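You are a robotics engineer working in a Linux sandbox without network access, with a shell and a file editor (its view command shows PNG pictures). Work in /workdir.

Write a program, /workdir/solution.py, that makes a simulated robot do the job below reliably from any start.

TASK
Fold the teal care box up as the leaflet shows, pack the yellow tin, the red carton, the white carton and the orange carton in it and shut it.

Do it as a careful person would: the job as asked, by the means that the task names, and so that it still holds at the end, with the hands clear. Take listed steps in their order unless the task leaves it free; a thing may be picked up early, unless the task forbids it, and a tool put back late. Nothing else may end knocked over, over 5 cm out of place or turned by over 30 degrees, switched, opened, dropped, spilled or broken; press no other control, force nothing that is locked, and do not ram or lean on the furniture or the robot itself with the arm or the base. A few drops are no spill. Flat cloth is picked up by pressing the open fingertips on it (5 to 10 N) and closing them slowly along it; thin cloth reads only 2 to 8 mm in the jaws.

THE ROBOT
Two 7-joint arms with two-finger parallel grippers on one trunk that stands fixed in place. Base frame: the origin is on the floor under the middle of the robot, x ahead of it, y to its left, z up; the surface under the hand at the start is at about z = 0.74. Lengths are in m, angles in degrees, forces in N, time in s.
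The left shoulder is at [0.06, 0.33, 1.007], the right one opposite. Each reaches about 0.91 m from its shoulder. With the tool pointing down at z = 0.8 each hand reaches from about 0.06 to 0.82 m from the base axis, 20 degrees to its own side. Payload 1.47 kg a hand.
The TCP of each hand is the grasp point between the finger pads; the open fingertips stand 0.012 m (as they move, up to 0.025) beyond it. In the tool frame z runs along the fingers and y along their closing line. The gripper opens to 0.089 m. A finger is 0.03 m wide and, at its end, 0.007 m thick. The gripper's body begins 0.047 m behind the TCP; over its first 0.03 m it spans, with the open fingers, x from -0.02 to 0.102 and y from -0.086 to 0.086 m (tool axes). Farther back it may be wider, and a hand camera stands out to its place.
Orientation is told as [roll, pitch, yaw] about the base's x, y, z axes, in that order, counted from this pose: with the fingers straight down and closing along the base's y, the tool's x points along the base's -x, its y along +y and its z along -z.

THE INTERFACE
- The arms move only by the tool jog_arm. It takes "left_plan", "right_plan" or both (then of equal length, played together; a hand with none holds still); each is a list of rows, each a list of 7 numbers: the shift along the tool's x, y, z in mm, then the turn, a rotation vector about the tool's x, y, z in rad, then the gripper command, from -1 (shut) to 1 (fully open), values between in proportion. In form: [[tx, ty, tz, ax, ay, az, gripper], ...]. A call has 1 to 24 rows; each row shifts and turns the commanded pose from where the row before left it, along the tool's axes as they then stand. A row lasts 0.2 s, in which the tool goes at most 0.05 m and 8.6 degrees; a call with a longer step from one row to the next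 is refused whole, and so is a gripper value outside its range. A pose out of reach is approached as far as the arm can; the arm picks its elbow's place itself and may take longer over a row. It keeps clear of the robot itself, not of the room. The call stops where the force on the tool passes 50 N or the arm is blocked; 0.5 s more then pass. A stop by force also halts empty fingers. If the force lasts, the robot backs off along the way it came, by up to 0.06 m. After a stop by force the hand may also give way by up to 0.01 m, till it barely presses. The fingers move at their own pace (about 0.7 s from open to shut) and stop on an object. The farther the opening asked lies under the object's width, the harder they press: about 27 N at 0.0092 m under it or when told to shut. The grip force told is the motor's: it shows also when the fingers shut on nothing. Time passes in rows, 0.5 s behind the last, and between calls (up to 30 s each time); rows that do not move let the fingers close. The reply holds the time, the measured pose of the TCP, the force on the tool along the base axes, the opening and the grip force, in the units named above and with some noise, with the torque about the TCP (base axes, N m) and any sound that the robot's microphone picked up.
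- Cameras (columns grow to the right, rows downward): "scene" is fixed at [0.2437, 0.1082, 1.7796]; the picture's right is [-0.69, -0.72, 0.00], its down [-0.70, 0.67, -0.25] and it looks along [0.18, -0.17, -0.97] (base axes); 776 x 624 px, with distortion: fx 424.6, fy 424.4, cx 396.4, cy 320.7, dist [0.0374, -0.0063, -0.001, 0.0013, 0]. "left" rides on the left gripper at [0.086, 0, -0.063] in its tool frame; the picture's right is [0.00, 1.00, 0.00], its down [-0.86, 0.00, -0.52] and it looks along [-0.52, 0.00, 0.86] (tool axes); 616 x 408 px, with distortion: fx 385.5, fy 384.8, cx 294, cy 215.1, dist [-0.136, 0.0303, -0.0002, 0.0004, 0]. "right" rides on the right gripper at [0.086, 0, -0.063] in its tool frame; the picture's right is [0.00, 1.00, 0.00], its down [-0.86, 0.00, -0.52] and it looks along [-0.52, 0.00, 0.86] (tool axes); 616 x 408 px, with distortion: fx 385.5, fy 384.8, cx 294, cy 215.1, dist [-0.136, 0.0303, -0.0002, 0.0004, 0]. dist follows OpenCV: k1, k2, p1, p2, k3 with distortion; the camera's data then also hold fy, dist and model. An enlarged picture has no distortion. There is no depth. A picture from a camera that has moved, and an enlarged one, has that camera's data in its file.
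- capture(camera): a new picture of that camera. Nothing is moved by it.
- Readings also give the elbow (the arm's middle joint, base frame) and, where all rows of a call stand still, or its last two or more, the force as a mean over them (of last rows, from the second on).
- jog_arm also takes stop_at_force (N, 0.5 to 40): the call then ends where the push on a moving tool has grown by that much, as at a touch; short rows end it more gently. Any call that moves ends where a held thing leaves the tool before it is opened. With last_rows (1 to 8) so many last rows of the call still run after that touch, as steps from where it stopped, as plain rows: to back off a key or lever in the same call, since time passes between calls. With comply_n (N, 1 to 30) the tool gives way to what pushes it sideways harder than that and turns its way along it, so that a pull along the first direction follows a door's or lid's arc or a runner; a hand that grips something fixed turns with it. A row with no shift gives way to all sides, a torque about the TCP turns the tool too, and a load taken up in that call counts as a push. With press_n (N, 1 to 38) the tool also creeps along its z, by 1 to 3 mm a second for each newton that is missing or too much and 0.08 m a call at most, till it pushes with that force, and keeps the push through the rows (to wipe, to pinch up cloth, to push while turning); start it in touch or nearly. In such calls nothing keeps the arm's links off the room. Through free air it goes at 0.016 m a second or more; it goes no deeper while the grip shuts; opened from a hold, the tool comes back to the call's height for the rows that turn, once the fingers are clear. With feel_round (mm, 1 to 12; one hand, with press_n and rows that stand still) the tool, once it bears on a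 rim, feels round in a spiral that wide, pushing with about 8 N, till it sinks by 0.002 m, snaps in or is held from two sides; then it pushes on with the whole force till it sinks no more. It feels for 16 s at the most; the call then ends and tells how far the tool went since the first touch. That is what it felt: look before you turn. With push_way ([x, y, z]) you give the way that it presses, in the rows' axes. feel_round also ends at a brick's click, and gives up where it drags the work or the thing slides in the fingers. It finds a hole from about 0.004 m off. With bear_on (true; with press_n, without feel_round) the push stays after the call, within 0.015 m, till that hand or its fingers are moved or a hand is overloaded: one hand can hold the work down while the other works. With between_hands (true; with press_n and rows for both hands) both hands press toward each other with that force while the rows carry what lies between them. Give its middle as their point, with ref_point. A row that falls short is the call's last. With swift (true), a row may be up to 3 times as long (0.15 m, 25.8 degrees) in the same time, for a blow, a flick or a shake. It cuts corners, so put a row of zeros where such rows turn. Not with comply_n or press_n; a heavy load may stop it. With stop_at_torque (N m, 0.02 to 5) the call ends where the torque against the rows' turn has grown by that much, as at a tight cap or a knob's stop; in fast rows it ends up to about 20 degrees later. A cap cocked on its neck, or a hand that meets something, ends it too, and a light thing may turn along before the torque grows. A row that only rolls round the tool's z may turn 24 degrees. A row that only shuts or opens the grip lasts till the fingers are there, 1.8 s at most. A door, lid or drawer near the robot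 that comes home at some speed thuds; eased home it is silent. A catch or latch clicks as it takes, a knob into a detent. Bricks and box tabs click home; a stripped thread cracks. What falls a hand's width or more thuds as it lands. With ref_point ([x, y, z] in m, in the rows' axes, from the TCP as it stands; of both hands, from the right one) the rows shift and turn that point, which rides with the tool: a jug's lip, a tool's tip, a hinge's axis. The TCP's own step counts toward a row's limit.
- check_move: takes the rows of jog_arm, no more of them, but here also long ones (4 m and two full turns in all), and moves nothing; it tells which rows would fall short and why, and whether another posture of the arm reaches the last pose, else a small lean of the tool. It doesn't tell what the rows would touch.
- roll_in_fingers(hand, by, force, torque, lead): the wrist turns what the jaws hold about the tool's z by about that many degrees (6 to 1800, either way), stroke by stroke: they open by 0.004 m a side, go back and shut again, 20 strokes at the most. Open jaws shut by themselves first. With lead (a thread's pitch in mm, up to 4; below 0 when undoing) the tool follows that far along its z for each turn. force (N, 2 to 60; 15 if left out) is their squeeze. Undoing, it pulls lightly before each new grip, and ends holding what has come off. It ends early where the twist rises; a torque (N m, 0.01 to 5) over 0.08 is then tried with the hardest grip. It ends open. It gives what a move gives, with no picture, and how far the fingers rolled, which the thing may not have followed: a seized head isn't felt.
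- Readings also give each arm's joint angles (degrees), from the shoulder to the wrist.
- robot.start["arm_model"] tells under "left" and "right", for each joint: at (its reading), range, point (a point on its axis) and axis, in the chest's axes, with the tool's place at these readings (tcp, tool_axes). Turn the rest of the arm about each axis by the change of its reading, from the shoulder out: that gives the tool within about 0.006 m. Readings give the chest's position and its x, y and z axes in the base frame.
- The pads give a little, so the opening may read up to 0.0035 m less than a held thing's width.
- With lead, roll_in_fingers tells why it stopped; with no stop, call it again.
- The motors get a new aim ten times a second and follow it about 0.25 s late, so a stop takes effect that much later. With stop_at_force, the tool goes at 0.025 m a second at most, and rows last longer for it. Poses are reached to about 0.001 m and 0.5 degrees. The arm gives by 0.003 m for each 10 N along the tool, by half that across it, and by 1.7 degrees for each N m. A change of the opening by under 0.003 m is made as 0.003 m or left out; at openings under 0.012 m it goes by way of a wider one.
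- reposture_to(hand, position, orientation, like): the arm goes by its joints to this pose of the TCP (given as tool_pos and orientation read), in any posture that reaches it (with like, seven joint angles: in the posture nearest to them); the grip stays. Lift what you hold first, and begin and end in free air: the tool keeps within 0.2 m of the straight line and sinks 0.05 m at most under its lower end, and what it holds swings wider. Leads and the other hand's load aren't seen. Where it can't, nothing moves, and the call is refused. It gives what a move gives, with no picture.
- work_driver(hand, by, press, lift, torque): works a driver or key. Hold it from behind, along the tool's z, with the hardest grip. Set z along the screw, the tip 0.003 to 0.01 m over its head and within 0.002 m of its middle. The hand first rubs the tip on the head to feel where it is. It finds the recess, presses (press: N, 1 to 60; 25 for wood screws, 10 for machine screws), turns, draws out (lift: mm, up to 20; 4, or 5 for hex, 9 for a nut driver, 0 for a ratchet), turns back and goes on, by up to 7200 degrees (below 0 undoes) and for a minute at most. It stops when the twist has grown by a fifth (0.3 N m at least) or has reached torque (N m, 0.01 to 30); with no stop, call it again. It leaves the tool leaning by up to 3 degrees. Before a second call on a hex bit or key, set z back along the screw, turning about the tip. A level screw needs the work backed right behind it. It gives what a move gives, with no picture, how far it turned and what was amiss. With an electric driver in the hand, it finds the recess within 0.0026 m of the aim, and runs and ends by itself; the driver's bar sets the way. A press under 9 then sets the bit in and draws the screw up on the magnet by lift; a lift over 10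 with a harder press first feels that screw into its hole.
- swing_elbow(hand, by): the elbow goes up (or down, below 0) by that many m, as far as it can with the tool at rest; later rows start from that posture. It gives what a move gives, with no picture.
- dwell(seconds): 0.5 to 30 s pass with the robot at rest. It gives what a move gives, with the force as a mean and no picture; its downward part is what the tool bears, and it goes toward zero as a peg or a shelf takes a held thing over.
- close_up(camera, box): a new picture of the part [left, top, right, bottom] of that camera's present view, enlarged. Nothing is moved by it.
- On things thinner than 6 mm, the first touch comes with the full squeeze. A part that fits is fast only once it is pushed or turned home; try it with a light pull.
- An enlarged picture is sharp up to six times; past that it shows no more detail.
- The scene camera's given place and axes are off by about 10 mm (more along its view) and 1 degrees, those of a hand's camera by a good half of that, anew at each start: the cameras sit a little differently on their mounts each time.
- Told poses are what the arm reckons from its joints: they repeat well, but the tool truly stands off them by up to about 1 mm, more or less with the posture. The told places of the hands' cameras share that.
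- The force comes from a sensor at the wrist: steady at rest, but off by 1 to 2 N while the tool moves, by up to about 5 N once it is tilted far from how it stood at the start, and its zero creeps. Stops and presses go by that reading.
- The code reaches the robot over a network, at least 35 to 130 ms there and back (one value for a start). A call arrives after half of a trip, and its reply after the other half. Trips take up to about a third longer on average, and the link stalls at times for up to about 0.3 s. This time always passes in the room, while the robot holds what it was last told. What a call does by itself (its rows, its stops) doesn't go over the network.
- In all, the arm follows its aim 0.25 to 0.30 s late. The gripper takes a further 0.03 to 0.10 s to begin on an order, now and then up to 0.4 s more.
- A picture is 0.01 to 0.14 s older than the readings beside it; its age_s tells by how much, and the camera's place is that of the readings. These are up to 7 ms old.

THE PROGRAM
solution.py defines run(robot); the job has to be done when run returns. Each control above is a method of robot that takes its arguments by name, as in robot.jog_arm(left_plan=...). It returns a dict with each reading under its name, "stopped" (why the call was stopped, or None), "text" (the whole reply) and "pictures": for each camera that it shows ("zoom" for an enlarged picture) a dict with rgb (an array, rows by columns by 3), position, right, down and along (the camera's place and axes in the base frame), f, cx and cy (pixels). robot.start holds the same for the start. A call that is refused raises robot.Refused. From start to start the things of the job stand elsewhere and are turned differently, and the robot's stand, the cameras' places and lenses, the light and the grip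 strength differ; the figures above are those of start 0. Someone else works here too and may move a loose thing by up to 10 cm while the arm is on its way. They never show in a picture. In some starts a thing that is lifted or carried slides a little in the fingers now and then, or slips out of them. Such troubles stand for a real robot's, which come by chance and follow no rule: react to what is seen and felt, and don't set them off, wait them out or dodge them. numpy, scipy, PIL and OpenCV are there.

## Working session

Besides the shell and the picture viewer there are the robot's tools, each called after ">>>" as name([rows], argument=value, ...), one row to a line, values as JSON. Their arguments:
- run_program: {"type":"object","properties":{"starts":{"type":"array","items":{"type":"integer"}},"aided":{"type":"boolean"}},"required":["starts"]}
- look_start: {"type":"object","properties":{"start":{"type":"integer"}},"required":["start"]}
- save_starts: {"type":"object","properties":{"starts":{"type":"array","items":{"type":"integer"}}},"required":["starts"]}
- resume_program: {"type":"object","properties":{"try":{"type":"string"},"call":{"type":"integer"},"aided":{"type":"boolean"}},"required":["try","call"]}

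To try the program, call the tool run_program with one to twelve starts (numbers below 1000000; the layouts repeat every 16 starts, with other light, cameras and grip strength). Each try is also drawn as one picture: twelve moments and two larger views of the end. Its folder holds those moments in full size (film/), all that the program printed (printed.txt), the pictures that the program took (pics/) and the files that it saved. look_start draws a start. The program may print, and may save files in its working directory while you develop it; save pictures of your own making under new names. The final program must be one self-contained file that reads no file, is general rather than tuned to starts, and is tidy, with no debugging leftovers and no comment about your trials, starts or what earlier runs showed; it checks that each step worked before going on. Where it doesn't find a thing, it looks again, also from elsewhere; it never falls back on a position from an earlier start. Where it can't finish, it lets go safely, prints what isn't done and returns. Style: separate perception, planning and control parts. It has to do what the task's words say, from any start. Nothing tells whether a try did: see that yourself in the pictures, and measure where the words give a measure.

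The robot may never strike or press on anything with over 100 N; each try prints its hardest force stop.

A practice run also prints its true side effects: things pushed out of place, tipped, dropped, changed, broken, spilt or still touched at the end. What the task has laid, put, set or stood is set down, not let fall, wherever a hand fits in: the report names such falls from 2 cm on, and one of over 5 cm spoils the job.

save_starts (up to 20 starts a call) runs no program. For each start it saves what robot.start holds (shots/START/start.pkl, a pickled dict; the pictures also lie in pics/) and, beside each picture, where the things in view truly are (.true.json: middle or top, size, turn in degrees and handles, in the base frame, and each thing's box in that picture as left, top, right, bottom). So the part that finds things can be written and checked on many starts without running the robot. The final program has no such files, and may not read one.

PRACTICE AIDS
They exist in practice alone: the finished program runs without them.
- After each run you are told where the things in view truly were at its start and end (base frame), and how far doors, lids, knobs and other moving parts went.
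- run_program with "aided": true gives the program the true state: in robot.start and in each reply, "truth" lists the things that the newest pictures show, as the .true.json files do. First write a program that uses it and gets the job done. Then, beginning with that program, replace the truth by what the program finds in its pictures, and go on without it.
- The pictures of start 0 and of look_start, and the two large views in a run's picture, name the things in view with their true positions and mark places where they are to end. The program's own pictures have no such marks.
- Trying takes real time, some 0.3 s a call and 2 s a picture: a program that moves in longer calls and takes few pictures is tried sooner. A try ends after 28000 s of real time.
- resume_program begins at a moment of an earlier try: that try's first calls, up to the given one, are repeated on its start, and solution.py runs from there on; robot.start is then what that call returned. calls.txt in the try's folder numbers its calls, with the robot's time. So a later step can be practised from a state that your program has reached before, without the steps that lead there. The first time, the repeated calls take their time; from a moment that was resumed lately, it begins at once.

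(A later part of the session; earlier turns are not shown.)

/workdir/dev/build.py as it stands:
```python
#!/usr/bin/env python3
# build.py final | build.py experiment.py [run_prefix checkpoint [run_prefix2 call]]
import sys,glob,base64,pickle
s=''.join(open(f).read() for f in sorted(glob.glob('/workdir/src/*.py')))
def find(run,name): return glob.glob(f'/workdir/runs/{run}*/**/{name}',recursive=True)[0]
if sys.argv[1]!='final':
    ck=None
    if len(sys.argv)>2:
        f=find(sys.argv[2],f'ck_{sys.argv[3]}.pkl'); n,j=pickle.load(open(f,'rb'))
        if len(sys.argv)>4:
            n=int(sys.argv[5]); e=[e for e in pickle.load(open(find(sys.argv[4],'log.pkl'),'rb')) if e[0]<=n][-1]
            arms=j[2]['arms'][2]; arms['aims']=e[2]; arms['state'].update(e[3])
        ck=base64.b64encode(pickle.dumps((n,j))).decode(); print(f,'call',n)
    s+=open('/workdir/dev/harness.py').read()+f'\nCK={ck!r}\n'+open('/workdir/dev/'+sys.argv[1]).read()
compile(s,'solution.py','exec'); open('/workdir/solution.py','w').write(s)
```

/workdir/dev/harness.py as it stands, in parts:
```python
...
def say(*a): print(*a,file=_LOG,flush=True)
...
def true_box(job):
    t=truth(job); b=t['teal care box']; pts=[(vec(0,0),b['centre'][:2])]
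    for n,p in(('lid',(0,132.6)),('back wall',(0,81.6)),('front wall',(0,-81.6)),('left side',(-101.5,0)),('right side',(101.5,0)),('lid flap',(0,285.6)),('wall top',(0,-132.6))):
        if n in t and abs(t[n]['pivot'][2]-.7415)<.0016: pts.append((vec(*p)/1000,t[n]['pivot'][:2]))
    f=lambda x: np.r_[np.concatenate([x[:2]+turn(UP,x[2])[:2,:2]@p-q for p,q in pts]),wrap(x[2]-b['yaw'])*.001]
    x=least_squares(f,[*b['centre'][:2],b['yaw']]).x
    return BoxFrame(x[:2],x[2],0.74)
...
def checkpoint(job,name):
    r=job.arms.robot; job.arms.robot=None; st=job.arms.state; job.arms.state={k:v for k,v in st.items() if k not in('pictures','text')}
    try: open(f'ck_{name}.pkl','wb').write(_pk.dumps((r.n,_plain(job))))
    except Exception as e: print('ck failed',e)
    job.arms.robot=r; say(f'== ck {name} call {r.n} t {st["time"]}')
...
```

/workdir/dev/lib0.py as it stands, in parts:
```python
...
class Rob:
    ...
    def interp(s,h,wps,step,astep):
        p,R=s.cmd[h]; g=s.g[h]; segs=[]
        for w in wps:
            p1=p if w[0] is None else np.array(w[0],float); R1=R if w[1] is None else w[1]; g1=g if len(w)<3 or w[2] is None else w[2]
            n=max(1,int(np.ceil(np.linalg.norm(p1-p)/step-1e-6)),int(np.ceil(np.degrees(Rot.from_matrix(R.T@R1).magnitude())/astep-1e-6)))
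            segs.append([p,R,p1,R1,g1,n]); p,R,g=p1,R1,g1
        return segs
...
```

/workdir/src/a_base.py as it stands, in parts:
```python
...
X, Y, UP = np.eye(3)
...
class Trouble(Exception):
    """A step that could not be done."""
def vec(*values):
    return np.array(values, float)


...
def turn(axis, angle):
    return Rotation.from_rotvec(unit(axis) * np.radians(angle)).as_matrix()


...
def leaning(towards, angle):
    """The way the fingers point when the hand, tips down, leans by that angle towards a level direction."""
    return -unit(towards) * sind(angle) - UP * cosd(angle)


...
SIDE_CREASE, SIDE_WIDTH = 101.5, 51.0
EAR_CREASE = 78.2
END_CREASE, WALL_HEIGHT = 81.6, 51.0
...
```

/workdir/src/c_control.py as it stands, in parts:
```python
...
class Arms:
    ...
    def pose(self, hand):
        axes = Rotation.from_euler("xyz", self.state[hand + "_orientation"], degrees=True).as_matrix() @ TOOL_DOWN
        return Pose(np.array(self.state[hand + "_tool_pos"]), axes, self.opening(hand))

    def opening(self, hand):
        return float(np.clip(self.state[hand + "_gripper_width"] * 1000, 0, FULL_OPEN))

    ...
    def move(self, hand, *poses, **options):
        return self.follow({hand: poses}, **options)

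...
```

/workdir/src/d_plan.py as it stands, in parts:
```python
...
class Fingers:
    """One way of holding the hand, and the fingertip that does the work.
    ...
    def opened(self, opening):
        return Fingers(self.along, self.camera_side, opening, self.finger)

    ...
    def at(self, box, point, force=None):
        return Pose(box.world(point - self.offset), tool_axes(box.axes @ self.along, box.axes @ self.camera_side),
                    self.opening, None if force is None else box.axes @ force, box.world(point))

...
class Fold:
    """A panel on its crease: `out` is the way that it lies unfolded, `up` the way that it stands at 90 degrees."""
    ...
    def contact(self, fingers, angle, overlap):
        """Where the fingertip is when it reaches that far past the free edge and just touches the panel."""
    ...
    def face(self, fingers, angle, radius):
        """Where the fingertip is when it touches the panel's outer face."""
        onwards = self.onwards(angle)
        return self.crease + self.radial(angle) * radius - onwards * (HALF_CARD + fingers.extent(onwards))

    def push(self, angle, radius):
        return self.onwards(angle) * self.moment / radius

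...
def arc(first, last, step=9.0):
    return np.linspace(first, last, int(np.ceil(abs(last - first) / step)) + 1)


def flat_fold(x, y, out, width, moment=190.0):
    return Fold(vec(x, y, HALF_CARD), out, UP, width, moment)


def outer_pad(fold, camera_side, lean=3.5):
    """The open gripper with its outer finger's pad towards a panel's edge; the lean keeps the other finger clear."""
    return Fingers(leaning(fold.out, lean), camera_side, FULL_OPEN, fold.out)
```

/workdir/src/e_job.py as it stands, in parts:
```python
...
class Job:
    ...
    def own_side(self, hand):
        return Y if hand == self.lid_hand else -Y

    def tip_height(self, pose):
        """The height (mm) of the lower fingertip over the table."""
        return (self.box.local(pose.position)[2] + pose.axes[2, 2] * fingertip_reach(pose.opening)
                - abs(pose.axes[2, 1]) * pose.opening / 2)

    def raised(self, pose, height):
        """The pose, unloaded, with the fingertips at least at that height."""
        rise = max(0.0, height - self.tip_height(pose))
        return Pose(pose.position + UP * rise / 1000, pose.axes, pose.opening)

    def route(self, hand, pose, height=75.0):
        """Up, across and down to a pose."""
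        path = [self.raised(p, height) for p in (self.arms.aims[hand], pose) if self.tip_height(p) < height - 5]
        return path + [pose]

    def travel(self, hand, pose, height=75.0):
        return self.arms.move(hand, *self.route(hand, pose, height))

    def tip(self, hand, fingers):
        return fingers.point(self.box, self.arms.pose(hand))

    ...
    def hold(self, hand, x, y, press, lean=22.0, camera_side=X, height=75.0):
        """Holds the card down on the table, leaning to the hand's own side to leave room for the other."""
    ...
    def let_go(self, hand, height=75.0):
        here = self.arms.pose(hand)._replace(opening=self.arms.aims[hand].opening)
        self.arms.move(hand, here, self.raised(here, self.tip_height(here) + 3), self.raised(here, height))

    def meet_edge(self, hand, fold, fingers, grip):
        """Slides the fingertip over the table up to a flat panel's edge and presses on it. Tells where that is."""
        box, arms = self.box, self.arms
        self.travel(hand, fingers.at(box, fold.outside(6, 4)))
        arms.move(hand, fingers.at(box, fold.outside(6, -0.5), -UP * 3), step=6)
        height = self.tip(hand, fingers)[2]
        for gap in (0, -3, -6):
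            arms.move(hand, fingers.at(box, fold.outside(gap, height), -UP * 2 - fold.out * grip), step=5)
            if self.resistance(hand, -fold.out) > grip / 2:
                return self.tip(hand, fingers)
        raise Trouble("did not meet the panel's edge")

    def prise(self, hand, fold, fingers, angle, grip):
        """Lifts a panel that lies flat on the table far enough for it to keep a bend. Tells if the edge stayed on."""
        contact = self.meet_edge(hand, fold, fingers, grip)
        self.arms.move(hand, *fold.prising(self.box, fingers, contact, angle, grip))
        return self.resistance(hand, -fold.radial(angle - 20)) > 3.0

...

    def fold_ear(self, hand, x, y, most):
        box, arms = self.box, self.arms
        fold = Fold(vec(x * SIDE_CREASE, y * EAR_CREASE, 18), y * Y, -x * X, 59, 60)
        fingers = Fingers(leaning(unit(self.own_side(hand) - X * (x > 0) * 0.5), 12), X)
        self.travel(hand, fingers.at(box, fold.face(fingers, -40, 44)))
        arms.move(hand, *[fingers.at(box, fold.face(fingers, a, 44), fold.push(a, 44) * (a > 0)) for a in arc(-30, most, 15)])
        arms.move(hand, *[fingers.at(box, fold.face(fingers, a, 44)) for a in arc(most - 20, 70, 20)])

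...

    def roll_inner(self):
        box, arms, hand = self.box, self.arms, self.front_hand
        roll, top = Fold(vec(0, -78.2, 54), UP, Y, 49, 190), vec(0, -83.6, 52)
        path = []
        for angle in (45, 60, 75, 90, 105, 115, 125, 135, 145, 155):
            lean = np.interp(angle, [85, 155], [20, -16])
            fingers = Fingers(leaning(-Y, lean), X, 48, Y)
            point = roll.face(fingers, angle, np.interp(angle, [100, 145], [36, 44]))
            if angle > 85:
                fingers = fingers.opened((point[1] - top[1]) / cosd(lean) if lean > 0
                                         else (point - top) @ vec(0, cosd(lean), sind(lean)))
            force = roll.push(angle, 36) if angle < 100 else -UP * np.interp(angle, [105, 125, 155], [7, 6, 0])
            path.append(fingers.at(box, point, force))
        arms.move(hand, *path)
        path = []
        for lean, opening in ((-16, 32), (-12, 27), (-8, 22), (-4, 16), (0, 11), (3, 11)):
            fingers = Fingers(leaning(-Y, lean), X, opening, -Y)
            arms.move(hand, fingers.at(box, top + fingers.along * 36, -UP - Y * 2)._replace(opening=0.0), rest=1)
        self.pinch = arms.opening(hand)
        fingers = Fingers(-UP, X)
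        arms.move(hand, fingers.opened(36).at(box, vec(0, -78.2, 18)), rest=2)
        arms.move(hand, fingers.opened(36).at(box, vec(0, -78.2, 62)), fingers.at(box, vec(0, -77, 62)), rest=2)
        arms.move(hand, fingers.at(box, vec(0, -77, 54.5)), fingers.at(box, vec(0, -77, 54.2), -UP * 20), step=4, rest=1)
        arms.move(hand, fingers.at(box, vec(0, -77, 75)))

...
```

```bash
cd /workdir && dev/l | cut -c1-190
```

```text
/workdir/runs/026_start3
8 24s hold |L [-0.3 38.4 12.7] F[0.3 0.3 -0.4] w0 | d[0 0] 0
9 26s hold |L [0.0 38.1 8.4] F[-0.9 2.3 32.2] w0 |
== ck held call 9 t 25.6
10 27s meet_edge<prise |F [113.7 -9.8 6.4] F[0.1 -0.0 -0.1] w89 |
11 28s meet_edge<prise |F [114.1 -10.4 2.1] F[-0.0 -0.4 3.2] w89 |
12 30s meet_edge<prise |F [107.7 -9.7 2.5] F[10.6 -1.4 4.6] w89 |
13 32s prise<fold_over |F [92.2 -10.7 36.5] F[12.6 -1.3 5.1] w89 | rs=41 d[-2 0] -1
14 33s fold_over |F [114.0 -10.5 6.8] F[-0.5 0.3 -0.3] w89 | rs=16
15 37s fold_over |F [26.2 -9.2 30.4] F[5.1 0.3 5.5] w89 | rbe=-3 rfe=-3 rs=136
16 39s fold_over |F [23.8 -9.3 26.4] F[9.5 0.8 15.0] w89 | rbe=-20 rfe=-20 rs=144
17 40s fold_over |F [74.5 -9.4 41.1] F[0.1 0.3 0.3] w89 | rbe=-7 rfe=-7 rs=76
angle 148.58798475007924
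18 43s fold_over |F [-117.0 -9.7 2.0] F[-0.1 0.2 0.4] w89 |
19 48s fold_over |F [-26.3 -10.3 30.4] F[-8.5 -1.9 8.9] w89 | lbe=-8 lfe=-8 ls=140 d[-1 -1] -1
20 49s fold_over |F [-22.8 -9.9 26.5] F[-14.9 -3.1 19.7] w89 | lbe=-28 lfe=-28 ls=148
21 51s fold_over |F [-74.6 -9.6 41.2] F[0.0 0.1 0.2] w89 | lbe=-12 lfe=-12 ls=77
angle 149.10246446895385
== ck sides call 21 t 50.7
22 54s fold_ear |F [-146.3 -97.7 18.5] F[0.2 0.1 0.1] w0 | d[0 0] 0
23 58s fold_ear |F [-64.1 -47.6 18.3] F[0.1 -0.8 0.3] w0 | lfe=145
24 59s fold_ear |F [-65.7 -108.9 18.1] F[0.0 0.0 0.2] w0 | lfe=73 ls=74
25 62s fold_ear |F [147.5 -96.7 17.7] F[-0.0 -0.1 -0.1] w0 |
26 65s fold_ear |F [65.2 -47.0 19.0] F[-0.4 -0.9 -0.4] w0 | rfe=146 rs=75
27 67s fold_ear |F [66.0 -109.1 17.9] F[0.2 0.1 0.1] w0 | rfe=74 rs=74
28 70s hold |F [-0.3 -44.6 7.5] F[-0.0 -0.3 -0.4] w0 |
29 71s hold |F [-0.9 -44.5 3.0] F[-1.1 0.2 12.2] w0 |
30 72s let_go |L [-0.6 37.9 75.0] F[0.7 0.5 0.1] w0 |
31 76s fold_ear |L [-147.9 97.2 18.6] F[0.6 0.5 0.4] w0 |
32 79s fold_ear |L [-76.2 38.4 18.3] F[0.8 0.2 0.4] w0 | lbe=162 ls=71
33 81s fold_ear |L [-66.2 109.0 18.4] F[0.6 0.5 -0.3] w0 | lbe=84
34 84s fold_ear |L [146.6 97.5 17.7] F[0.0 0.3 -0.4] w0 |
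35 88s fold_ear |L [75.7 38.8 19.1] F[0.0 0.4 0.4] w0 | rbe=160 rs=69
36 89s fold_ear |L [65.7 109.7 18.4] F[0.5 0.6 0.0] w0 | rbe=81
37 91s hold |L [-0.2 62.0 8.3] F[0.4 0.2 0.3] w0 |
38 93s hold |L [-0.3 62.0 2.9] F[1.2 0.4 19.3] w0 |
39 94s let_go |F [-0.2 -44.3 74.8] F[0.0 0.0 -0.1] w0 |
== ck ears call 39 t 94.5
40 97s meet_edge<prise |F [-0.1 -149.7 7.4] F[-0.0 -0.1 0.2] w89 |
41 98s meet_edge<prise |F [-0.5 -149.5 2.3] F[-0.7 -0.3 3.6] w89 |
42 99s meet_edge<prise |F [-0.3 -143.4 2.7] F[-1.0 -10.0 3.0] w89 |
43 102s prise<raise_front |F [-0.8 -107.5 52.6] F[0.7 -6.9 8.3] w89 | iw=39 wt=32 d[0 2] 0
44 103s raise_front |F [-0.1 -174.1 53.5] F[0.2 0.1 0.0] w89 | iw=14 wt=10
45 105s raise_front |F [0.1 -222.6 8.7] F[-0.2 -0.1 -0.1] w30 |
46 108s raise_front |F [-0.3 -78.3 84.9] F[-0.6 -1.7 2.1] w30 | fw=73 iw=31 lfe=82 ls=70 rfe=82 wt=27
== ck front call 46 t 107.7
47 110s roll_inner |F [2.2 -70.8 29.7] F[-3.8 -0.4 17.4] w41 | fw=93 iw=67 lfe=103 ls=77 rfe=104 rs=77 wt=16
48 111s roll_inner |F [2.6 -72.2 25.7] F[-3.9 3.3 20.8] w43 | iw=72 wt=15
49 112s roll_inner |F [2.4 -75.3 23.0] F[-1.6 1.3 14.7] w43 | fw=88 iw=76 lfe=96 rfe=97 wt=18
50 114s roll_inner |F [2.2 -78.2 22.6] F[-0.7 -1.3 12.2] w42 | fw=82 lfe=89 ls=79 rfe=90 rs=79 wt=20
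51 114s roll_inner |F [2.5 -78.7 22.7] F[2.7 -1.2 9.4] w41 | fw=81 lfe=87 rfe=87
52 116s roll_inner |F [1.9 -78.9 22.4] F[0.3 -1.6 9.5] w40 | fw=79
53 117s roll_inner |F [2.1 -77.6 22.3] F[1.0 -1.3 8.0] w38 |
54 118s roll_inner! |F [1.7 -75.6 25.1] F[-1.2 -0.7 5.4] w40 | fw=84 iw=68 wt=22
   ! ['stopped in row 3 (right hand): the held thing left the tool; the commanded pose is now the measured one']
55 120s roll_inner |L [-0.2 63.5 2.9] F[-2.5 4.6 23.0] w0 |
56 120s roll_inner |F [1.9 -74.9 22.0] F[0.4 1.9 8.4] w41 | iw=72 rfe=89 wt=20
57 122s roll_inner |F [-0.4 -78.0 59.0] F[-0.6 -1.9 0.5] w27 | fw=82 iw=42 rfe=87 rs=77 wt=14
58 124s roll_inner |F [1.7 -77.9 58.8] F[-5.2 -3.2 32.6] w0 | fw=91 iw=49 lfe=94 rfe=94 wt=21 d[1 2] 0
59 125s roll_inner |F [0.2 -77.3 73.0] F[-0.0 -0.6 1.5] w0 | fw=79 iw=47 lfe=87 ls=78 rfe=87 wt=15
pinch 38.4 clicks 0
== ck seated call 59 t 124.8
```

```bash
cd /workdir
python3 - <<'EOF'
s=open('src/e_job.py').read()
a=s.index('    def fold_ear('); b=s.index('    def roll_inner(')
s=s[:a]+'''    def fold_ear(self, hand, x, y):
        """Sweeps an ear round with the inner finger and pinches it flat against the side."""
        box, arms = self.box, self.arms
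        fold = Fold(vec(x * SIDE_CREASE, y * EAR_CREASE, 20), y * Y, -x * X, 59, 60)
        shut = Fingers(leaning(self.own_side(hand), 8), self.own_side(hand), 0.0, -x * X)
        path = []
        for angle in arc(-35, 160, 15):
            point = fold.face(shut, angle, np.interp(angle, [30, 90, 160], [52, 44, 36]))
            outside = np.interp(angle, [130, 160], [120, 108])
            path.append(shut.opened(max(14.0, outside - x * point[0])).at(box, point))
        self.travel(hand, path[0], 80)
        arms.move(hand, *path[1:])
        fingers, middle = Fingers(shut.along, shut.camera_side), vec(x * 100, y * 42, 22)
        arms.move(hand, fingers.at(box, middle), rest=2)
        self.pinch = arms.opening(hand)
        arms.move(hand, fingers.opened(40).at(box, middle), rest=1)
        arms.move(hand, *[shut.opened(120 - x * point[0]).at(box, point)
                          for point in (fold.face(shut, angle, 42) for angle in (140, 120, 100, 80))])

    def raise_front(self):
        box, arms, hand = self.box, self.arms, self.front_hand
        inner = flat_fold(0, -136, -Y, 52.7)
        pad = outer_pad(inner, X)
        if not self.prise(hand, inner, pad, 70, 11):
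            raise Trouble("the edge slipped off the finger")
        wall = flat_fold(0, -END_CREASE, -Y, 103)
        fingers = Fingers(leaning(-Y, 20), X, 30, Y)
        arms.move(hand, pad.at(box, self.tip(hand, pad) - Y * 35 + UP * 5), pad.at(box, wall.outside(35, 50)))
        arms.move(hand, fingers.at(box, wall.outside(32, 50)), fingers.at(box, wall.outside(25, 13)), rest=1)
        path = []
        for angle in arc(12, 104):
            wall.width = np.interp(angle, [12, 45], [103, 97])
            wider = fingers.opened(np.interp(angle, [21, 75], [30, 48]))
            point = wall.contact(wider, angle, np.interp(angle, [12, 75], [15, 20]))
            path.append(wider.at(box, point, wall.push(angle, 80) * min(1.0, (angle - 12) / 25)))
        arms.move(hand, *path)

'''+s[b:]
s=s.replace("for angle in (45, 60, 75, 90, 105,","for angle in (60, 75, 90, 105,").replace("np.interp(angle, [100, 145], [36, 44])","np.interp(angle, [60, 100, 145], [28, 35, 44])")
open('src/e_job.py','w').write(s)
EOF
cat > dev/x8.py <<'EOF'
def experiment(job):
    a=job.arms; job.box=true_box(job); F,L=job.front_hand,job.lid_hand
    for x in(-1,1): job.fold_ear(F,x,-1); say(job.pinch)
    job.hold(F,0,-30,12,25,-Y,80); job.let_go(L)
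    for x in(-1,1): job.fold_ear(L,x,1); say(job.pinch)
    job.hold(L,0,38,25,25,Y,80); job.let_go(F,80)
    job.box=B=true_box(job); checkpoint(job,'ears')
    job.raise_front(); checkpoint(job,'front')
    job.roll_inner(); say('pinch',job.pinch,'clicks',a.clicks)
    job.box=B=true_box(job); checkpoint(job,'seated')
EOF
python3 dev/build.py x8.py 026 sides
```

```text
/workdir/runs/026_start3/ck_sides.pkl call 21
```

>>> resume_program(try="026_start3", call=21, aided=true)

```text
start 3: the program ran to its end; ended at 88 s after 19 calls; force stops 0; side effects: care box is still touched; picture: runs/027_start3/film.png
truly, at the start (base frame, m): teal care box middle [0.612, -0.19, 0.741], turned 3.0 degrees; yellow tin middle [0.72, 0.224, 0.75], turned 55.0 degrees; teal care box inside top [0.612, -0.188, 0.743], turned 3.0 degrees; red carton middle [0.524, 0.265, 0.75], turned 102.0 degrees; white carton middle [0.505, -0.397, 0.749], turned 117.0 degrees; orange carton middle [0.712, -0.453, 0.75], turned 111.0 degrees; teal care box left front ear middle [0.49, -0.304, 0.741], turned to -0.0 degrees (shut 90.0, open 0.0); teal care box inner wall middle [0.62, -0.354, 0.741], turned to -0.0 degrees (shut 90.0, open 0.0); teal care box wall top middle [0.619, -0.326, 0.741], turned to -0.0 degrees (shut 90.0, open 0.0); teal care box front wall middle [0.617, -0.297, 0.741], turned to -0.0 degrees (shut 90.0, open 0.0); teal care box left lid wing middle [0.485, 0.017, 0.741], turned to 0.0 degrees (shut 90.0, open 0.0); teal care box lid flap middle [0.597, 0.116, 0.741], turned to 0.0 degrees (shut 90.0, open 0.0); teal care box left side middle [0.485, -0.196, 0.741], turned to 0.0 degrees (shut 90.0, open 0.0); teal care box lid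 middle [0.602, 0.019, 0.741], turned to 0.0 degrees (shut 90.0, open 0.0); teal care box left back ear middle [0.48, -0.09, 0.741], turned to 0.0 degrees (shut 90.0, open 0.0); teal care box right front ear middle [0.744, -0.291, 0.741], turned to -0.0 degrees (shut 90.0, open 0.0)
truly, at the end (base frame, m): teal care box middle [0.583, -0.14, 0.741], turned 1.0 degrees; yellow tin middle [0.72, 0.224, 0.75], turned 55.0 degrees; teal care box inside top [0.583, -0.138, 0.743], turned 1.0 degrees; red carton middle [0.524, 0.265, 0.75], turned 102.0 degrees; white carton middle [0.505, -0.397, 0.749], turned 117.0 degrees; orange carton middle [0.712, -0.453, 0.75], turned 111.0 degrees; teal care box front wall middle [0.586, -0.247, 0.742], turned to 0.0 degrees (shut 90.0, open 0.0); teal care box right back ear middle [0.692, -0.031, 0.765], turned to -6.7 degrees (shut 90.0, open 0.0); teal care box right front ear middle [0.665, -0.214, 0.774], turned to 93.5 degrees (shut 90.0, open 0.0); teal care box left front ear middle [0.505, -0.22, 0.773], turned to 89.5 degrees (shut 90.0, open 0.0); teal care box wall top middle [0.586, -0.276, 0.742], turned to -0.0 degrees (shut 90.0, open 0.0); teal care box right side middle [0.692, -0.137, 0.766], turned to 74.4 degrees (shut 90.0, open 0.0); teal care box left side middle [0.475, -0.142, 0.766], turned to 75.7 degrees (shut 90.0, open 0.0); teal care box inner wall middle [0.587, -0.304, 0.742], turned to -0.0 degrees (shut 90.0, open 0.0); teal care box left back ear middle [0.501, -0.063, 0.773], turned to 89.6 degrees (shut 90.0, open 0.0); teal care box right lid wing middle [0.695, 0.075, 0.742], turned to 0.2 degrees (shut 90.0, open 0.0)
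truly, parts that move: teal care box left front ear turns from 90 (shut) to 0 (open) degrees: -0 at the start, -28.2 to 172 on the way, 89.5 at the end; teal care box inner wall turns from 90 (shut) to 0 (open) degrees: -0 at the start, -0 to -0 on the way, -0 at the end; teal care box wall top turns from 90 (shut) to 0 (open) degrees: -0 at the start, -0 to -0 on the way, -0 at the end; teal care box front wall turns from 90 (shut) to 0 (open) degrees: -0 at the start, -0 to 0.3 on the way, 0 at the end; teal care box left lid wing turns from 90 (shut) to 0 (open) degrees: 0 at the start, 0 to 0.3 on the way, 0.3 at the end; teal care box lid flap turns from 90 (shut) to 0 (open) degrees: 0 at the start, 0 to 0.3 on the way, 0.3 at the end; teal care box left side turns from 90 (shut) to 0 (open) degrees: 0 at the start, 0 to 147.6 on the way, 75.7 at the end; teal care box lid turns from 90 (shut) to 0 (open) degrees: 0 at the start, -0.4 to 0 on the way, -0.3 at the end
Traceback (most recent call last):
  File "solution.py", line 638, in run
    try: experiment(job)
         ~~~~~~~~~~^^^^^
  File "solution.py", line 647, in experiment
    for x in(-1,1): job.fold_ear(L,x,1); say(job.pinch)
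                    ~~~~~~~~~~~~^^^^^^^
  File "solution.py", line 497, in fold_ear
    self.travel(hand, path[0], 80)
    ~~~~~~~~~~~^^^^^^^^^^^^^^^^^^^
  File "solution.py", line 426, in travel
    return self.arms.move(hand, *self.route(hand, pose, height))
           ~~~~~~~~~~~~~~^^^^^^^^^^^^^^^^^^^^^^^^^^^^^^^^^^^^^^^
  File "solution.py", line 248, in move
    return self.follow({hand: poses}, **options)
           ~~~~~~~~~~~^^^^^^^^^^^^^^^^^^^^^^^^^^
  File "solution.py", line 222, in follow
    raise Trouble("a pose was out of the arm's reach")
<run_path>.Trouble: a pose was out of the arm's reach
```

```bash
cd /workdir && dev/l | cut -c1-190
```

```text
/workdir/runs/027_start3
22 53s fold_ear |F [-156.0 -108.6 20.8] F[-0.1 0.2 0.2] w14 | lbe=-12 lfe=-12 ls=76 rbe=-7 rfe=-7 rs=76 d[0 0] 0
23 56s fold_ear |F [-95.2 -46.3 20.5] F[0.1 0.1 0.2] w26 | lfe=157 ls=84
24 57s fold_ear |F [-98.7 -42.1 21.5] F[2.5 -0.4 -0.2] w10 | lfe=172 ls=89
25 58s fold_ear |F [-99.9 -42.1 22.1] F[0.1 -0.4 0.1] w40 | lfe=153 ls=76
26 60s fold_ear |F [-91.2 -102.2 20.1] F[0.0 0.1 -0.1] w57 | lfe=90
10.1
27 63s fold_ear |F [155.7 -107.8 20.6] F[0.1 0.1 0.3] w14 |
28 66s fold_ear |F [94.8 -45.7 19.9] F[0.0 0.1 0.4] w26 | rfe=157 rs=84
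29 68s fold_ear |F [98.1 -45.9 20.6] F[-3.4 -4.5 1.7] w10 | rfe=172 rs=90
30 70s fold_ear |F [99.8 -41.9 21.7] F[0.1 -0.3 0.1] w40 | rfe=153 rs=75
31 71s fold_ear |F [91.3 -101.9 19.8] F[0.0 0.0 -0.1] w56 | rfe=94
9.700000000000001
32 73s hold |F [-0.2 -29.9 12.8] F[0.0 0.0 -0.3] w0 |
33 75s hold |F [-0.1 -29.4 8.5] F[-1.2 0.3 13.0] w0 |
34 76s let_go |L [-0.7 37.4 75.7] F[0.6 0.4 0.2] w0 |
35 78s fold_ear |L [-155.9 109.2 20.0] F[0.1 0.2 0.0] w14 |
36 82s fold_ear |L [-95.9 46.9 20.2] F[0.4 1.7 -0.1] w25 | lbe=157 ls=84
37 83s fold_ear |L [-98.8 42.1 21.6] F[3.2 0.3 0.1] w10 | lbe=172 ls=89
38 84s fold_ear |L [-100.8 41.7 22.7] F[0.4 0.4 0.1] w40 | lbe=154 ls=76
39 86s fold_ear |L [-92.5 102.2 20.8] F[0.2 0.5 0.0] w57 | lbe=90
10.1
40 88s fold_ear |L [123.6 107.6 79.5] F[0.5 0.8 0.6] w14 |
   ! ['left hand out of reach, approached as far as the arm can: row 8 (row 8: the arm is stretched; short by 0.031 m and 0.0 degrees)']
```

```bash
cd /workdir
python3 - <<'EOF'
s=open('src/e_job.py').read()
a=s.index('        shut = Fingers(leaning(self.own_side(hand), 8)'); b=s.index('    def raise_front(')
s=s[:a]+'''
        def sweeping(angle, radius, outside):
            tilt = np.interp(angle, [45, 135], [12, 0]) * (x > 0)
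            fingers = Fingers(turn(Y, -tilt) @ leaning(-Y, 12), -Y, 0.0, -x * X)
            point = fold.face(fingers, angle, radius)
            return fingers.opened(max(14.0, outside - x * point[0])).at(box, point)

        path = [sweeping(angle, np.interp(angle, [30, 90, 160], [52, 44, 36]), np.interp(angle, [130, 160], [120, 108]))
                for angle in arc(-30, 160, 15)]
        arms.move(hand, *self.route(hand, path[0], 80), *path[1:])
        fingers, middle = Fingers(leaning(-Y, 12), -Y), vec(x * 100, y * 42, 22)
        arms.move(hand, fingers.at(box, middle), rest=2)
        self.pinch = arms.opening(hand)
        arms.move(hand, *[fingers.opened(40).at(box, middle)] * 3, *[sweeping(angle, 42, 120) for angle in (140, 120, 100, 80)])

'''+s[b:]
open('src/e_job.py','w').write(s)
EOF
cat > dev/x8.py <<'EOF'
def experiment(job):
    a=job.arms; job.box=true_box(job); F,L=job.front_hand,job.lid_hand
    job.hold(L,0,175,12,25,Y,20)
    for x,y in((-1,-1),(-1,1),(1,1),(1,-1)): job.fold_ear(F,x,y); say(job.pinch)
    job.let_go(F,80); job.hold(L,0,38,25,25,Y,80)
    job.box=B=true_box(job); checkpoint(job,'ears')
    job.raise_front(); checkpoint(job,'front')
    job.roll_inner(); say('pinch',job.pinch,'clicks',a.clicks)
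    job.box=B=true_box(job); checkpoint(job,'seated')
EOF
python3 dev/build.py x8.py 026 sides
```

```text
/workdir/runs/026_start3/ck_sides.pkl call 21
```

>>> resume_program(try="026_start3", call=21, aided=true)

```text
start 3: the program ran to its end; ended at 103 s after 20 calls; force stops 0; side effects: none; picture: runs/028_start3/film.png
truly, at the start (base frame, m): teal care box middle [0.612, -0.19, 0.741], turned 3.0 degrees; yellow tin middle [0.72, 0.224, 0.75], turned 55.0 degrees; teal care box inside top [0.612, -0.188, 0.743], turned 3.0 degrees; red carton middle [0.524, 0.265, 0.75], turned 102.0 degrees; white carton middle [0.505, -0.397, 0.749], turned 117.0 degrees; orange carton middle [0.712, -0.453, 0.75], turned 111.0 degrees; teal care box left front ear middle [0.49, -0.304, 0.741], turned to -0.0 degrees (shut 90.0, open 0.0); teal care box inner wall middle [0.62, -0.354, 0.741], turned to -0.0 degrees (shut 90.0, open 0.0); teal care box wall top middle [0.619, -0.326, 0.741], turned to -0.0 degrees (shut 90.0, open 0.0); teal care box front wall middle [0.617, -0.297, 0.741], turned to -0.0 degrees (shut 90.0, open 0.0); teal care box left lid wing middle [0.485, 0.017, 0.741], turned to 0.0 degrees (shut 90.0, open 0.0); teal care box lid flap middle [0.597, 0.116, 0.741], turned to 0.0 degrees (shut 90.0, open 0.0); teal care box left side middle [0.485, -0.196, 0.741], turned to 0.0 degrees (shut 90.0, open 0.0); teal care box lid middle [0.602, 0.019, 0.741], turned to 0.0 degrees (shut 90.0, open 0.0); teal care box left back ear middle [0.48, -0.09, 0.741], turned to 0.0 degrees (shut 90.0, open 0.0); teal care box right front ear middle [0.744, -0.291, 0.741], turned to -0.0 degrees (shut 90.0, open 0.0)
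truly, at the end (base frame, m): teal care box middle [0.778, -0.09, 0.742], turned 4.0 degrees; yellow tin middle [0.777, 0.253, 0.75], turned 63.0 degrees; teal care box inside top [0.778, -0.088, 0.743], turned 4.0 degrees; red carton middle [0.524, 0.265, 0.75], turned 102.0 degrees; white carton middle [0.505, -0.397, 0.749], turned 117.0 degrees; orange carton middle [0.712, -0.453, 0.75], turned 111.0 degrees; teal care box left side middle [0.671, -0.099, 0.767], turned to 77.1 degrees (shut 90.0, open 0.0); teal care box wall top middle [0.789, -0.226, 0.742], turned to -0.0 degrees (shut 90.0, open 0.0); teal care box inner wall middle [0.791, -0.254, 0.742], turned to -0.0 degrees (shut 90.0, open 0.0); teal care box front wall middle [0.787, -0.197, 0.742], turned to 0.1 degrees (shut 90.0, open 0.0); teal care box left front ear middle [0.706, -0.172, 0.773], turned to 94.2 degrees (shut 90.0, open 0.0); teal care box left back ear middle [0.693, -0.021, 0.773], turned to 95.8 degrees (shut 90.0, open 0.0); teal care box right front ear middle [0.897, -0.189, 0.765], turned to -4.4 degrees (shut 90.0, open 0.0); teal care box right side middle [0.886, -0.082, 0.766], turned to 74.7 degrees (shut 90.0, open 0.0); teal care box left lid wing middle [0.645, 0.11, 0.761], turned to 1.3 degrees (shut 90.0, open 0.0); teal care box back wall middle [0.77, 0.017, 0.742], turned to -0.2 degrees (shut 90.0, open 0.0)
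truly, parts that move: teal care box left front ear turns from 90 (shut) to 0 (open) degrees: -0 at the start, -12.2 to 172 on the way, 94.2 at the end; teal care box inner wall turns from 90 (shut) to 0 (open) degrees: -0 at the start, -0 to -0 on the way, -0 at the end; teal care box wall top turns from 90 (shut) to 0 (open) degrees: -0 at the start, -0 to -0 on the way, -0 at the end; teal care box front wall turns from 90 (shut) to 0 (open) degrees: -0 at the start, -0 to 0.2 on the way, 0.1 at the end; teal care box left lid wing turns from 90 (shut) to 0 (open) degrees: 0 at the start, 0 to 1.4 on the way, 1.3 at the end; teal care box lid flap turns from 90 (shut) to 0 (open) degrees: 0 at the start, 0 to 1.3 on the way, 1.2 at the end; teal care box left side turns from 90 (shut) to 0 (open) degrees: 0 at the start, 0 to 91 on the way, 77.1 at the end; teal care box lid turns from 90 (shut) to 0 (open) degrees: 0 at the start, -0.4 to 14.3 on the way, 13.6 at the end
job,'front')
    ~~~~~~~~~~~~~~~^^
  File "solution.py", line 510, in raise_front
    if not self.prise(hand, inner, pad, 70, 11):
           ~~~~~~~~~~^^^^^^^^^^^^^^^^^^^^^^^^^^
  File "solution.py", line 465, in prise
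    contact = self.meet_edge(hand, fold, fingers, grip)
  File "solution.py", line 454, in meet_edge
    self.travel(hand, fingers.at(box, fold.outside(6, 4)))
    ~~~~~~~~~~~^^^^^^^^^^^^^^^^^^^^^^^^^^^^^^^^^^^^^^^^^^^
  File "solution.py", line 426, in travel
    return self.arms.move(hand, *self.route(hand, pose, height))
           ~~~~~~~~~~~~~~^^^^^^^^^^^^^^^^^^^^^^^^^^^^^^^^^^^^^^^
  File "solution.py", line 248, in move
    return self.follow({hand: poses}, **options)
           ~~~~~~~~~~~^^^^^^^^^^^^^^^^^^^^^^^^^^
  File "solution.py", line 222, in follow
    raise Trouble("a pose was out of the arm's reach")
<run_path>.Trouble: a pose was out of the arm's reach
```

```bash
cd /workdir && dev/l | cut -c1-190
```

```text
/workdir/runs/028_start3
22 52s hold |L [-0.4 174.6 12.7] F[0.5 0.4 0.2] w0 | lbe=-12 lfe=-12 ls=76 rbe=-7 d[-4 4] 0
23 54s hold |L [-0.2 174.9 8.8] F[1.4 0.5 11.8] w0 | d[-4 3] 0
24 59s fold_ear |F [-96.2 -47.1 20.5] F[-0.2 0.1 -0.1] w26 | lfe=153 ls=87
25 60s fold_ear |F [-101.7 -43.3 21.0] F[-1.4 -2.7 0.3] w10 | lfe=172 ls=91 d[-3 4] 0
26 63s fold_ear |F [-92.2 -101.9 19.8] F[-0.1 -0.2 -0.1] w57 | lfe=90 ls=76
9.700000000000001
27 69s fold_ear |F [-95.8 46.8 20.3] F[-0.4 -0.5 -0.4] w26 | lbe=157 ls=87 d[-3 3] 1
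28 70s fold_ear |F [-99.6 46.2 21.8] F[1.4 3.8 -0.1] w10 | bw=-2 lbe=172 ls=89 lid=2 d[0 4] 1
29 73s fold_ear |F [-87.3 101.8 22.5] F[4.8 -5.5 0.7] w62 | bw=3 lbe=95 ls=86 lid=5 rbe=-4 rs=76 d[-17 10] -3 tilt8
10.1
30 77s fold_ear! |F [102.9 132.6 23.3] F[0.4 -0.0 0.0] w36 | bw=-0 lbe=126 lw=1 ls=70 lid=14 d[200 55] 0
   ! ['stopped in row 15 (right hand): the held thing left the tool; the commanded pose is now the measured one']
31 78s fold_ear |L [-0.3 175.5 6.2] F[1.4 0.5 9.0] w0 |
32 80s fold_ear |F [95.6 46.7 19.7] F[-0.2 -0.1 -0.3] w25 | lbe=162 ls=78 flap=1 d[199 3] 3
33 82s fold_ear |F [99.6 42.0 21.7] F[0.0 0.2 -0.3] w9 | lbe=172 ls=88 d[198 -8] 0 tilt1
34 85s fold_ear |F [91.3 105.9 24.1] F[-0.1 -0.1 0.0] w56 | lbe=96 ls=74 rw=1 d[197 -11] 0
9.1
35 90s fold_ear |F [95.9 -46.1 20.1] F[-0.1 0.1 0.4] w23 | lfe=139 ls=78 rfe=-5 d[202 24] -4
36 91s fold_ear |F [100.2 -41.5 21.8] F[-0.2 0.0 -0.1] w5 | lfe=172 ls=89 d[197 43] 4
37 94s fold_ear |F [91.4 -102.2 23.3] F[0.1 -0.1 0.2] w57 | lfe=94 ls=77 d[196 45] 3
4.7
38 96s let_go |F [91.3 -102.6 83.9] F[0.0 0.0 0.1] w57 |
39 98s hold |L [-0.4 37.8 12.9] F[0.7 0.3 -0.1] w0 |
40 100s hold |L [-0.4 38.3 6.2] F[0.3 0.3 23.6] w0 |
== ck ears call 40 t 100.2
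41 103s meet_edge<prise |F [-14.1 -148.9 79.0] F[0.2 0.2 0.2] w89 | rs=75 d[0 0] -1
   ! ['right hand out of reach, approached as far as the arm can: row 11 (row 11: the arm is stretched; short by 0.004 m and 2.0 degrees)']
```

```bash
cd /workdir && ls runs/028*/film runs/028*/pics; python3 - <<'EOF'
from PIL import Image
import glob
f=sorted(glob.glob('/workdir/runs/028*/film/*.png'))
ims=[Image.open(x).convert('RGB').crop((220,240,620,520)).resize((600,420),Image.LANCZOS) for x in f[3:9]]
W=Image.new('RGB',(1800,840))
for k,i in enumerate(ims): W.paste(i,((k%3)*600,(k//3)*420))
W.save('/tmp/a.png')
EOF
```

```text
runs/028_start3/film:
00_49s.png
01_59s.png
02_59s.png
03_69s.png
04_77s.png
05_85s.png
06_85s.png
07_90s.png
08_96s.png
09_103s.png
10_103s.png
11_103s.pngls: cannot access 'runs/028*/pics': No such file or directory
```

View /tmp/a.png

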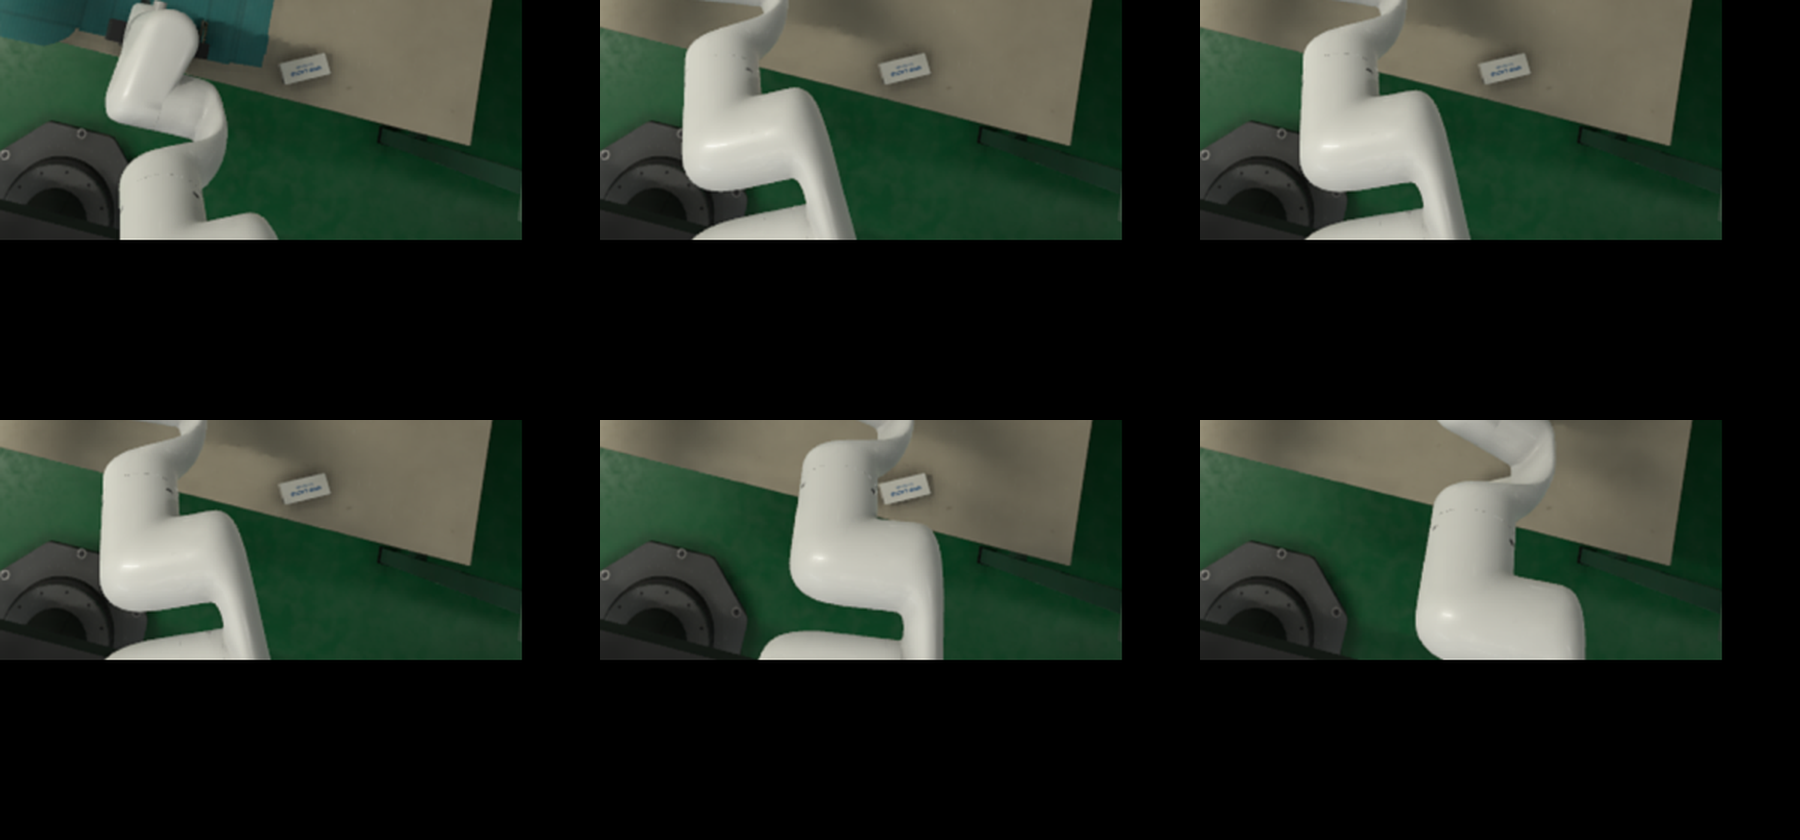

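```bash
cd /workdir
python3 - <<'EOF'
s=open('src/e_job.py').read()
s=s.replace('''        path = [self.raised(p, height) for p in (self.arms.aims[hand], pose) if self.tip_height(p) < height - 5]
        return path + [pose]
''','''        return self.leaving(hand, height) + [self.raised(pose, height)] * int(self.tip_height(pose) < height - 5) + [pose]

    def leaving(self, hand, height):
        """Takes the load off the hand, and only then lifts it."""
        here, path = self.arms.aims[hand], []
        if self.arms.loads.get(hand):
            here = self.arms.pose(hand)._replace(opening=here.opening)
            path = [here, here, self.raised(here, self.tip_height(here) + 4)]
        return path + [self.raised(here, height)] * 2 * int(self.tip_height(here) < height - 5)
''')
a=s.index("        here = self.arms.pose(hand)._replace(opening=self.arms.aims[hand].opening)\n        self.arms.move(hand, here,"); b=s.index('    def meet_edge')
s=s[:a]+"        self.arms.move(hand, *self.leaving(hand, height) or [self.arms.aims[hand]])\n\n"+s[b:]
s=s.replace("[52, 44, 36]","[52, 44, 33]").replace("vec(x * 100, y * 42, 22)","vec(x * 100, y * 46, 22)").replace("sweeping(angle, 42, 120) for angle in (140, 120, 100, 80)","sweeping(angle, 30, 120) for angle in (135, 115, 95, 70)").replace("fingers.opened(40).at(box, middle)] * 3","fingers.opened(34).at(box, middle)] * 3")
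open('src/e_job.py','w').write(s)
EOF
python3 dev/build.py x8.py 026 sides
```

```text
/workdir/runs/026_start3/ck_sides.pkl call 21
```

>>> resume_program(try="026_start3", call=21, aided=true)

```text
start 3: the program ran to its end; ended at 106 s after 22 calls; force stops 0; side effects: care box is still touched; picture: runs/029_start3/film.png
truly, at the start (base frame, m): teal care box middle [0.612, -0.19, 0.741], turned 3.0 degrees; yellow tin middle [0.72, 0.224, 0.75], turned 55.0 degrees; teal care box inside top [0.612, -0.188, 0.743], turned 3.0 degrees; red carton middle [0.524, 0.265, 0.75], turned 102.0 degrees; white carton middle [0.505, -0.397, 0.749], turned 117.0 degrees; orange carton middle [0.712, -0.453, 0.75], turned 111.0 degrees; teal care box left front ear middle [0.49, -0.304, 0.741], turned to -0.0 degrees (shut 90.0, open 0.0); teal care box inner wall middle [0.62, -0.354, 0.741], turned to -0.0 degrees (shut 90.0, open 0.0); teal care box wall top middle [0.619, -0.326, 0.741], turned to -0.0 degrees (shut 90.0, open 0.0); teal care box front wall middle [0.617, -0.297, 0.741], turned to -0.0 degrees (shut 90.0, open 0.0); teal care box left lid wing middle [0.485, 0.017, 0.741], turned to 0.0 degrees (shut 90.0, open 0.0); teal care box lid flap middle [0.597, 0.116, 0.741], turned to 0.0 degrees (shut 90.0, open 0.0); teal care box left side middle [0.485, -0.196, 0.741], turned to 0.0 degrees (shut 90.0, open 0.0); teal care box lid middle [0.602, 0.019, 0.741], turned to 0.0 degrees (shut 90.0, open 0.0); teal care box left back ear middle [0.48, -0.09, 0.741], turned to 0.0 degrees (shut 90.0, open 0.0); teal care box right front ear middle [0.744, -0.291, 0.741], turned to -0.0 degrees (shut 90.0, open 0.0)
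truly, at the end (base frame, m): teal care box middle [0.529, -0.152, 0.741], turned -10.0 degrees; yellow tin middle [0.72, 0.224, 0.75], turned 55.0 degrees; teal care box inside top [0.529, -0.15, 0.743], turned -10.0 degrees; red carton middle [0.524, 0.265, 0.75], turned 102.0 degrees; white carton middle [0.512, -0.404, 0.749], turned 115.0 degrees; orange carton middle [0.712, -0.453, 0.75], turned 111.0 degrees; teal care box wall top middle [0.504, -0.286, 0.742], turned to 0.1 degrees (shut 90.0, open 0.0); teal care box front wall middle [0.51, -0.257, 0.742], turned to 0.4 degrees (shut 90.0, open 0.0); teal care box inner wall middle [0.499, -0.314, 0.742], turned to 0.0 degrees (shut 90.0, open 0.0); teal care box back wall middle [0.548, -0.046, 0.741], turned to 0.2 degrees (shut 90.0, open 0.0); teal care box right back ear middle [0.648, -0.066, 0.768], turned to 13.1 degrees (shut 90.0, open 0.0); teal care box left front ear middle [0.436, -0.215, 0.774], turned to 89.1 degrees (shut 90.0, open 0.0); teal care box right side middle [0.635, -0.171, 0.766], turned to 76.1 degrees (shut 90.0, open 0.0); teal care box right front ear middle [0.619, -0.277, 0.765], turned to -6.7 degrees (shut 90.0, open 0.0); teal care box left back ear middle [0.464, -0.06, 0.774], turned to 90.0 degrees (shut 90.0, open 0.0); teal care box lid middle [0.567, 0.054, 0.742], turned to -0.2 degrees (shut 90.0, open 0.0)
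truly, parts that move: teal care box left front ear turns from 90 (shut) to 0 (open) degrees: -0 at the start, -12.2 to 172 on the way, 89.1 at the end; teal care box inner wall turns from 90 (shut) to 0 (open) degrees: -0 at the start, -0 to -0 on the way, 0 at the end; teal care box wall top turns from 90 (shut) to 0 (open) degrees: -0 at the start, -0 to 0.1 on the way, 0.1 at the end; teal care box front wall turns from 90 (shut) to 0 (open) degrees: -0 at the start, -0 to 0.7 on the way, 0.4 at the end; teal care box left lid wing turns from 90 (shut) to 0 (open) degrees: 0 at the start, 0 to 0.5 on the way, 0.5 at the end; teal care box lid flap turns from 90 (shut) to 0 (open) degrees: 0 at the start, 0 to 0.3 on the way, 0.3 at the end; teal care box left side turns from 90 (shut) to 0 (open) degrees: 0 at the start, 0 to 89.6 on the way, 74.6 at the end; teal care box lid turns from 90 (shut) to 0 (open) degrees: 0 at the start, -0.4 to 1.1 on the way, -0.2 at the end
Traceback (most recent call last):
  File "solution.py", line 644, in run
    try: experiment(job)
         ~~~~~~~~~~^^^^^
  File "solution.py", line 655, in experiment
    job.raise_front(); checkpoint(job,'front')
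    ~~~~~~~~~~~~~~~^^
  File "solution.py", line 516, in raise_front
    if not self.prise(hand, inner, pad, 70, 11):
           ~~~~~~~~~~^^^^^^^^^^^^^^^^^^^^^^^^^^
  File "solution.py", line 471, in prise
    contact = self.meet_edge(hand, fold, fingers, grip)
  File "solution.py", line 467, in meet_edge
    raise Trouble("did not meet the panel's edge")
<run_path>.Trouble: did not meet the panel's edge
```

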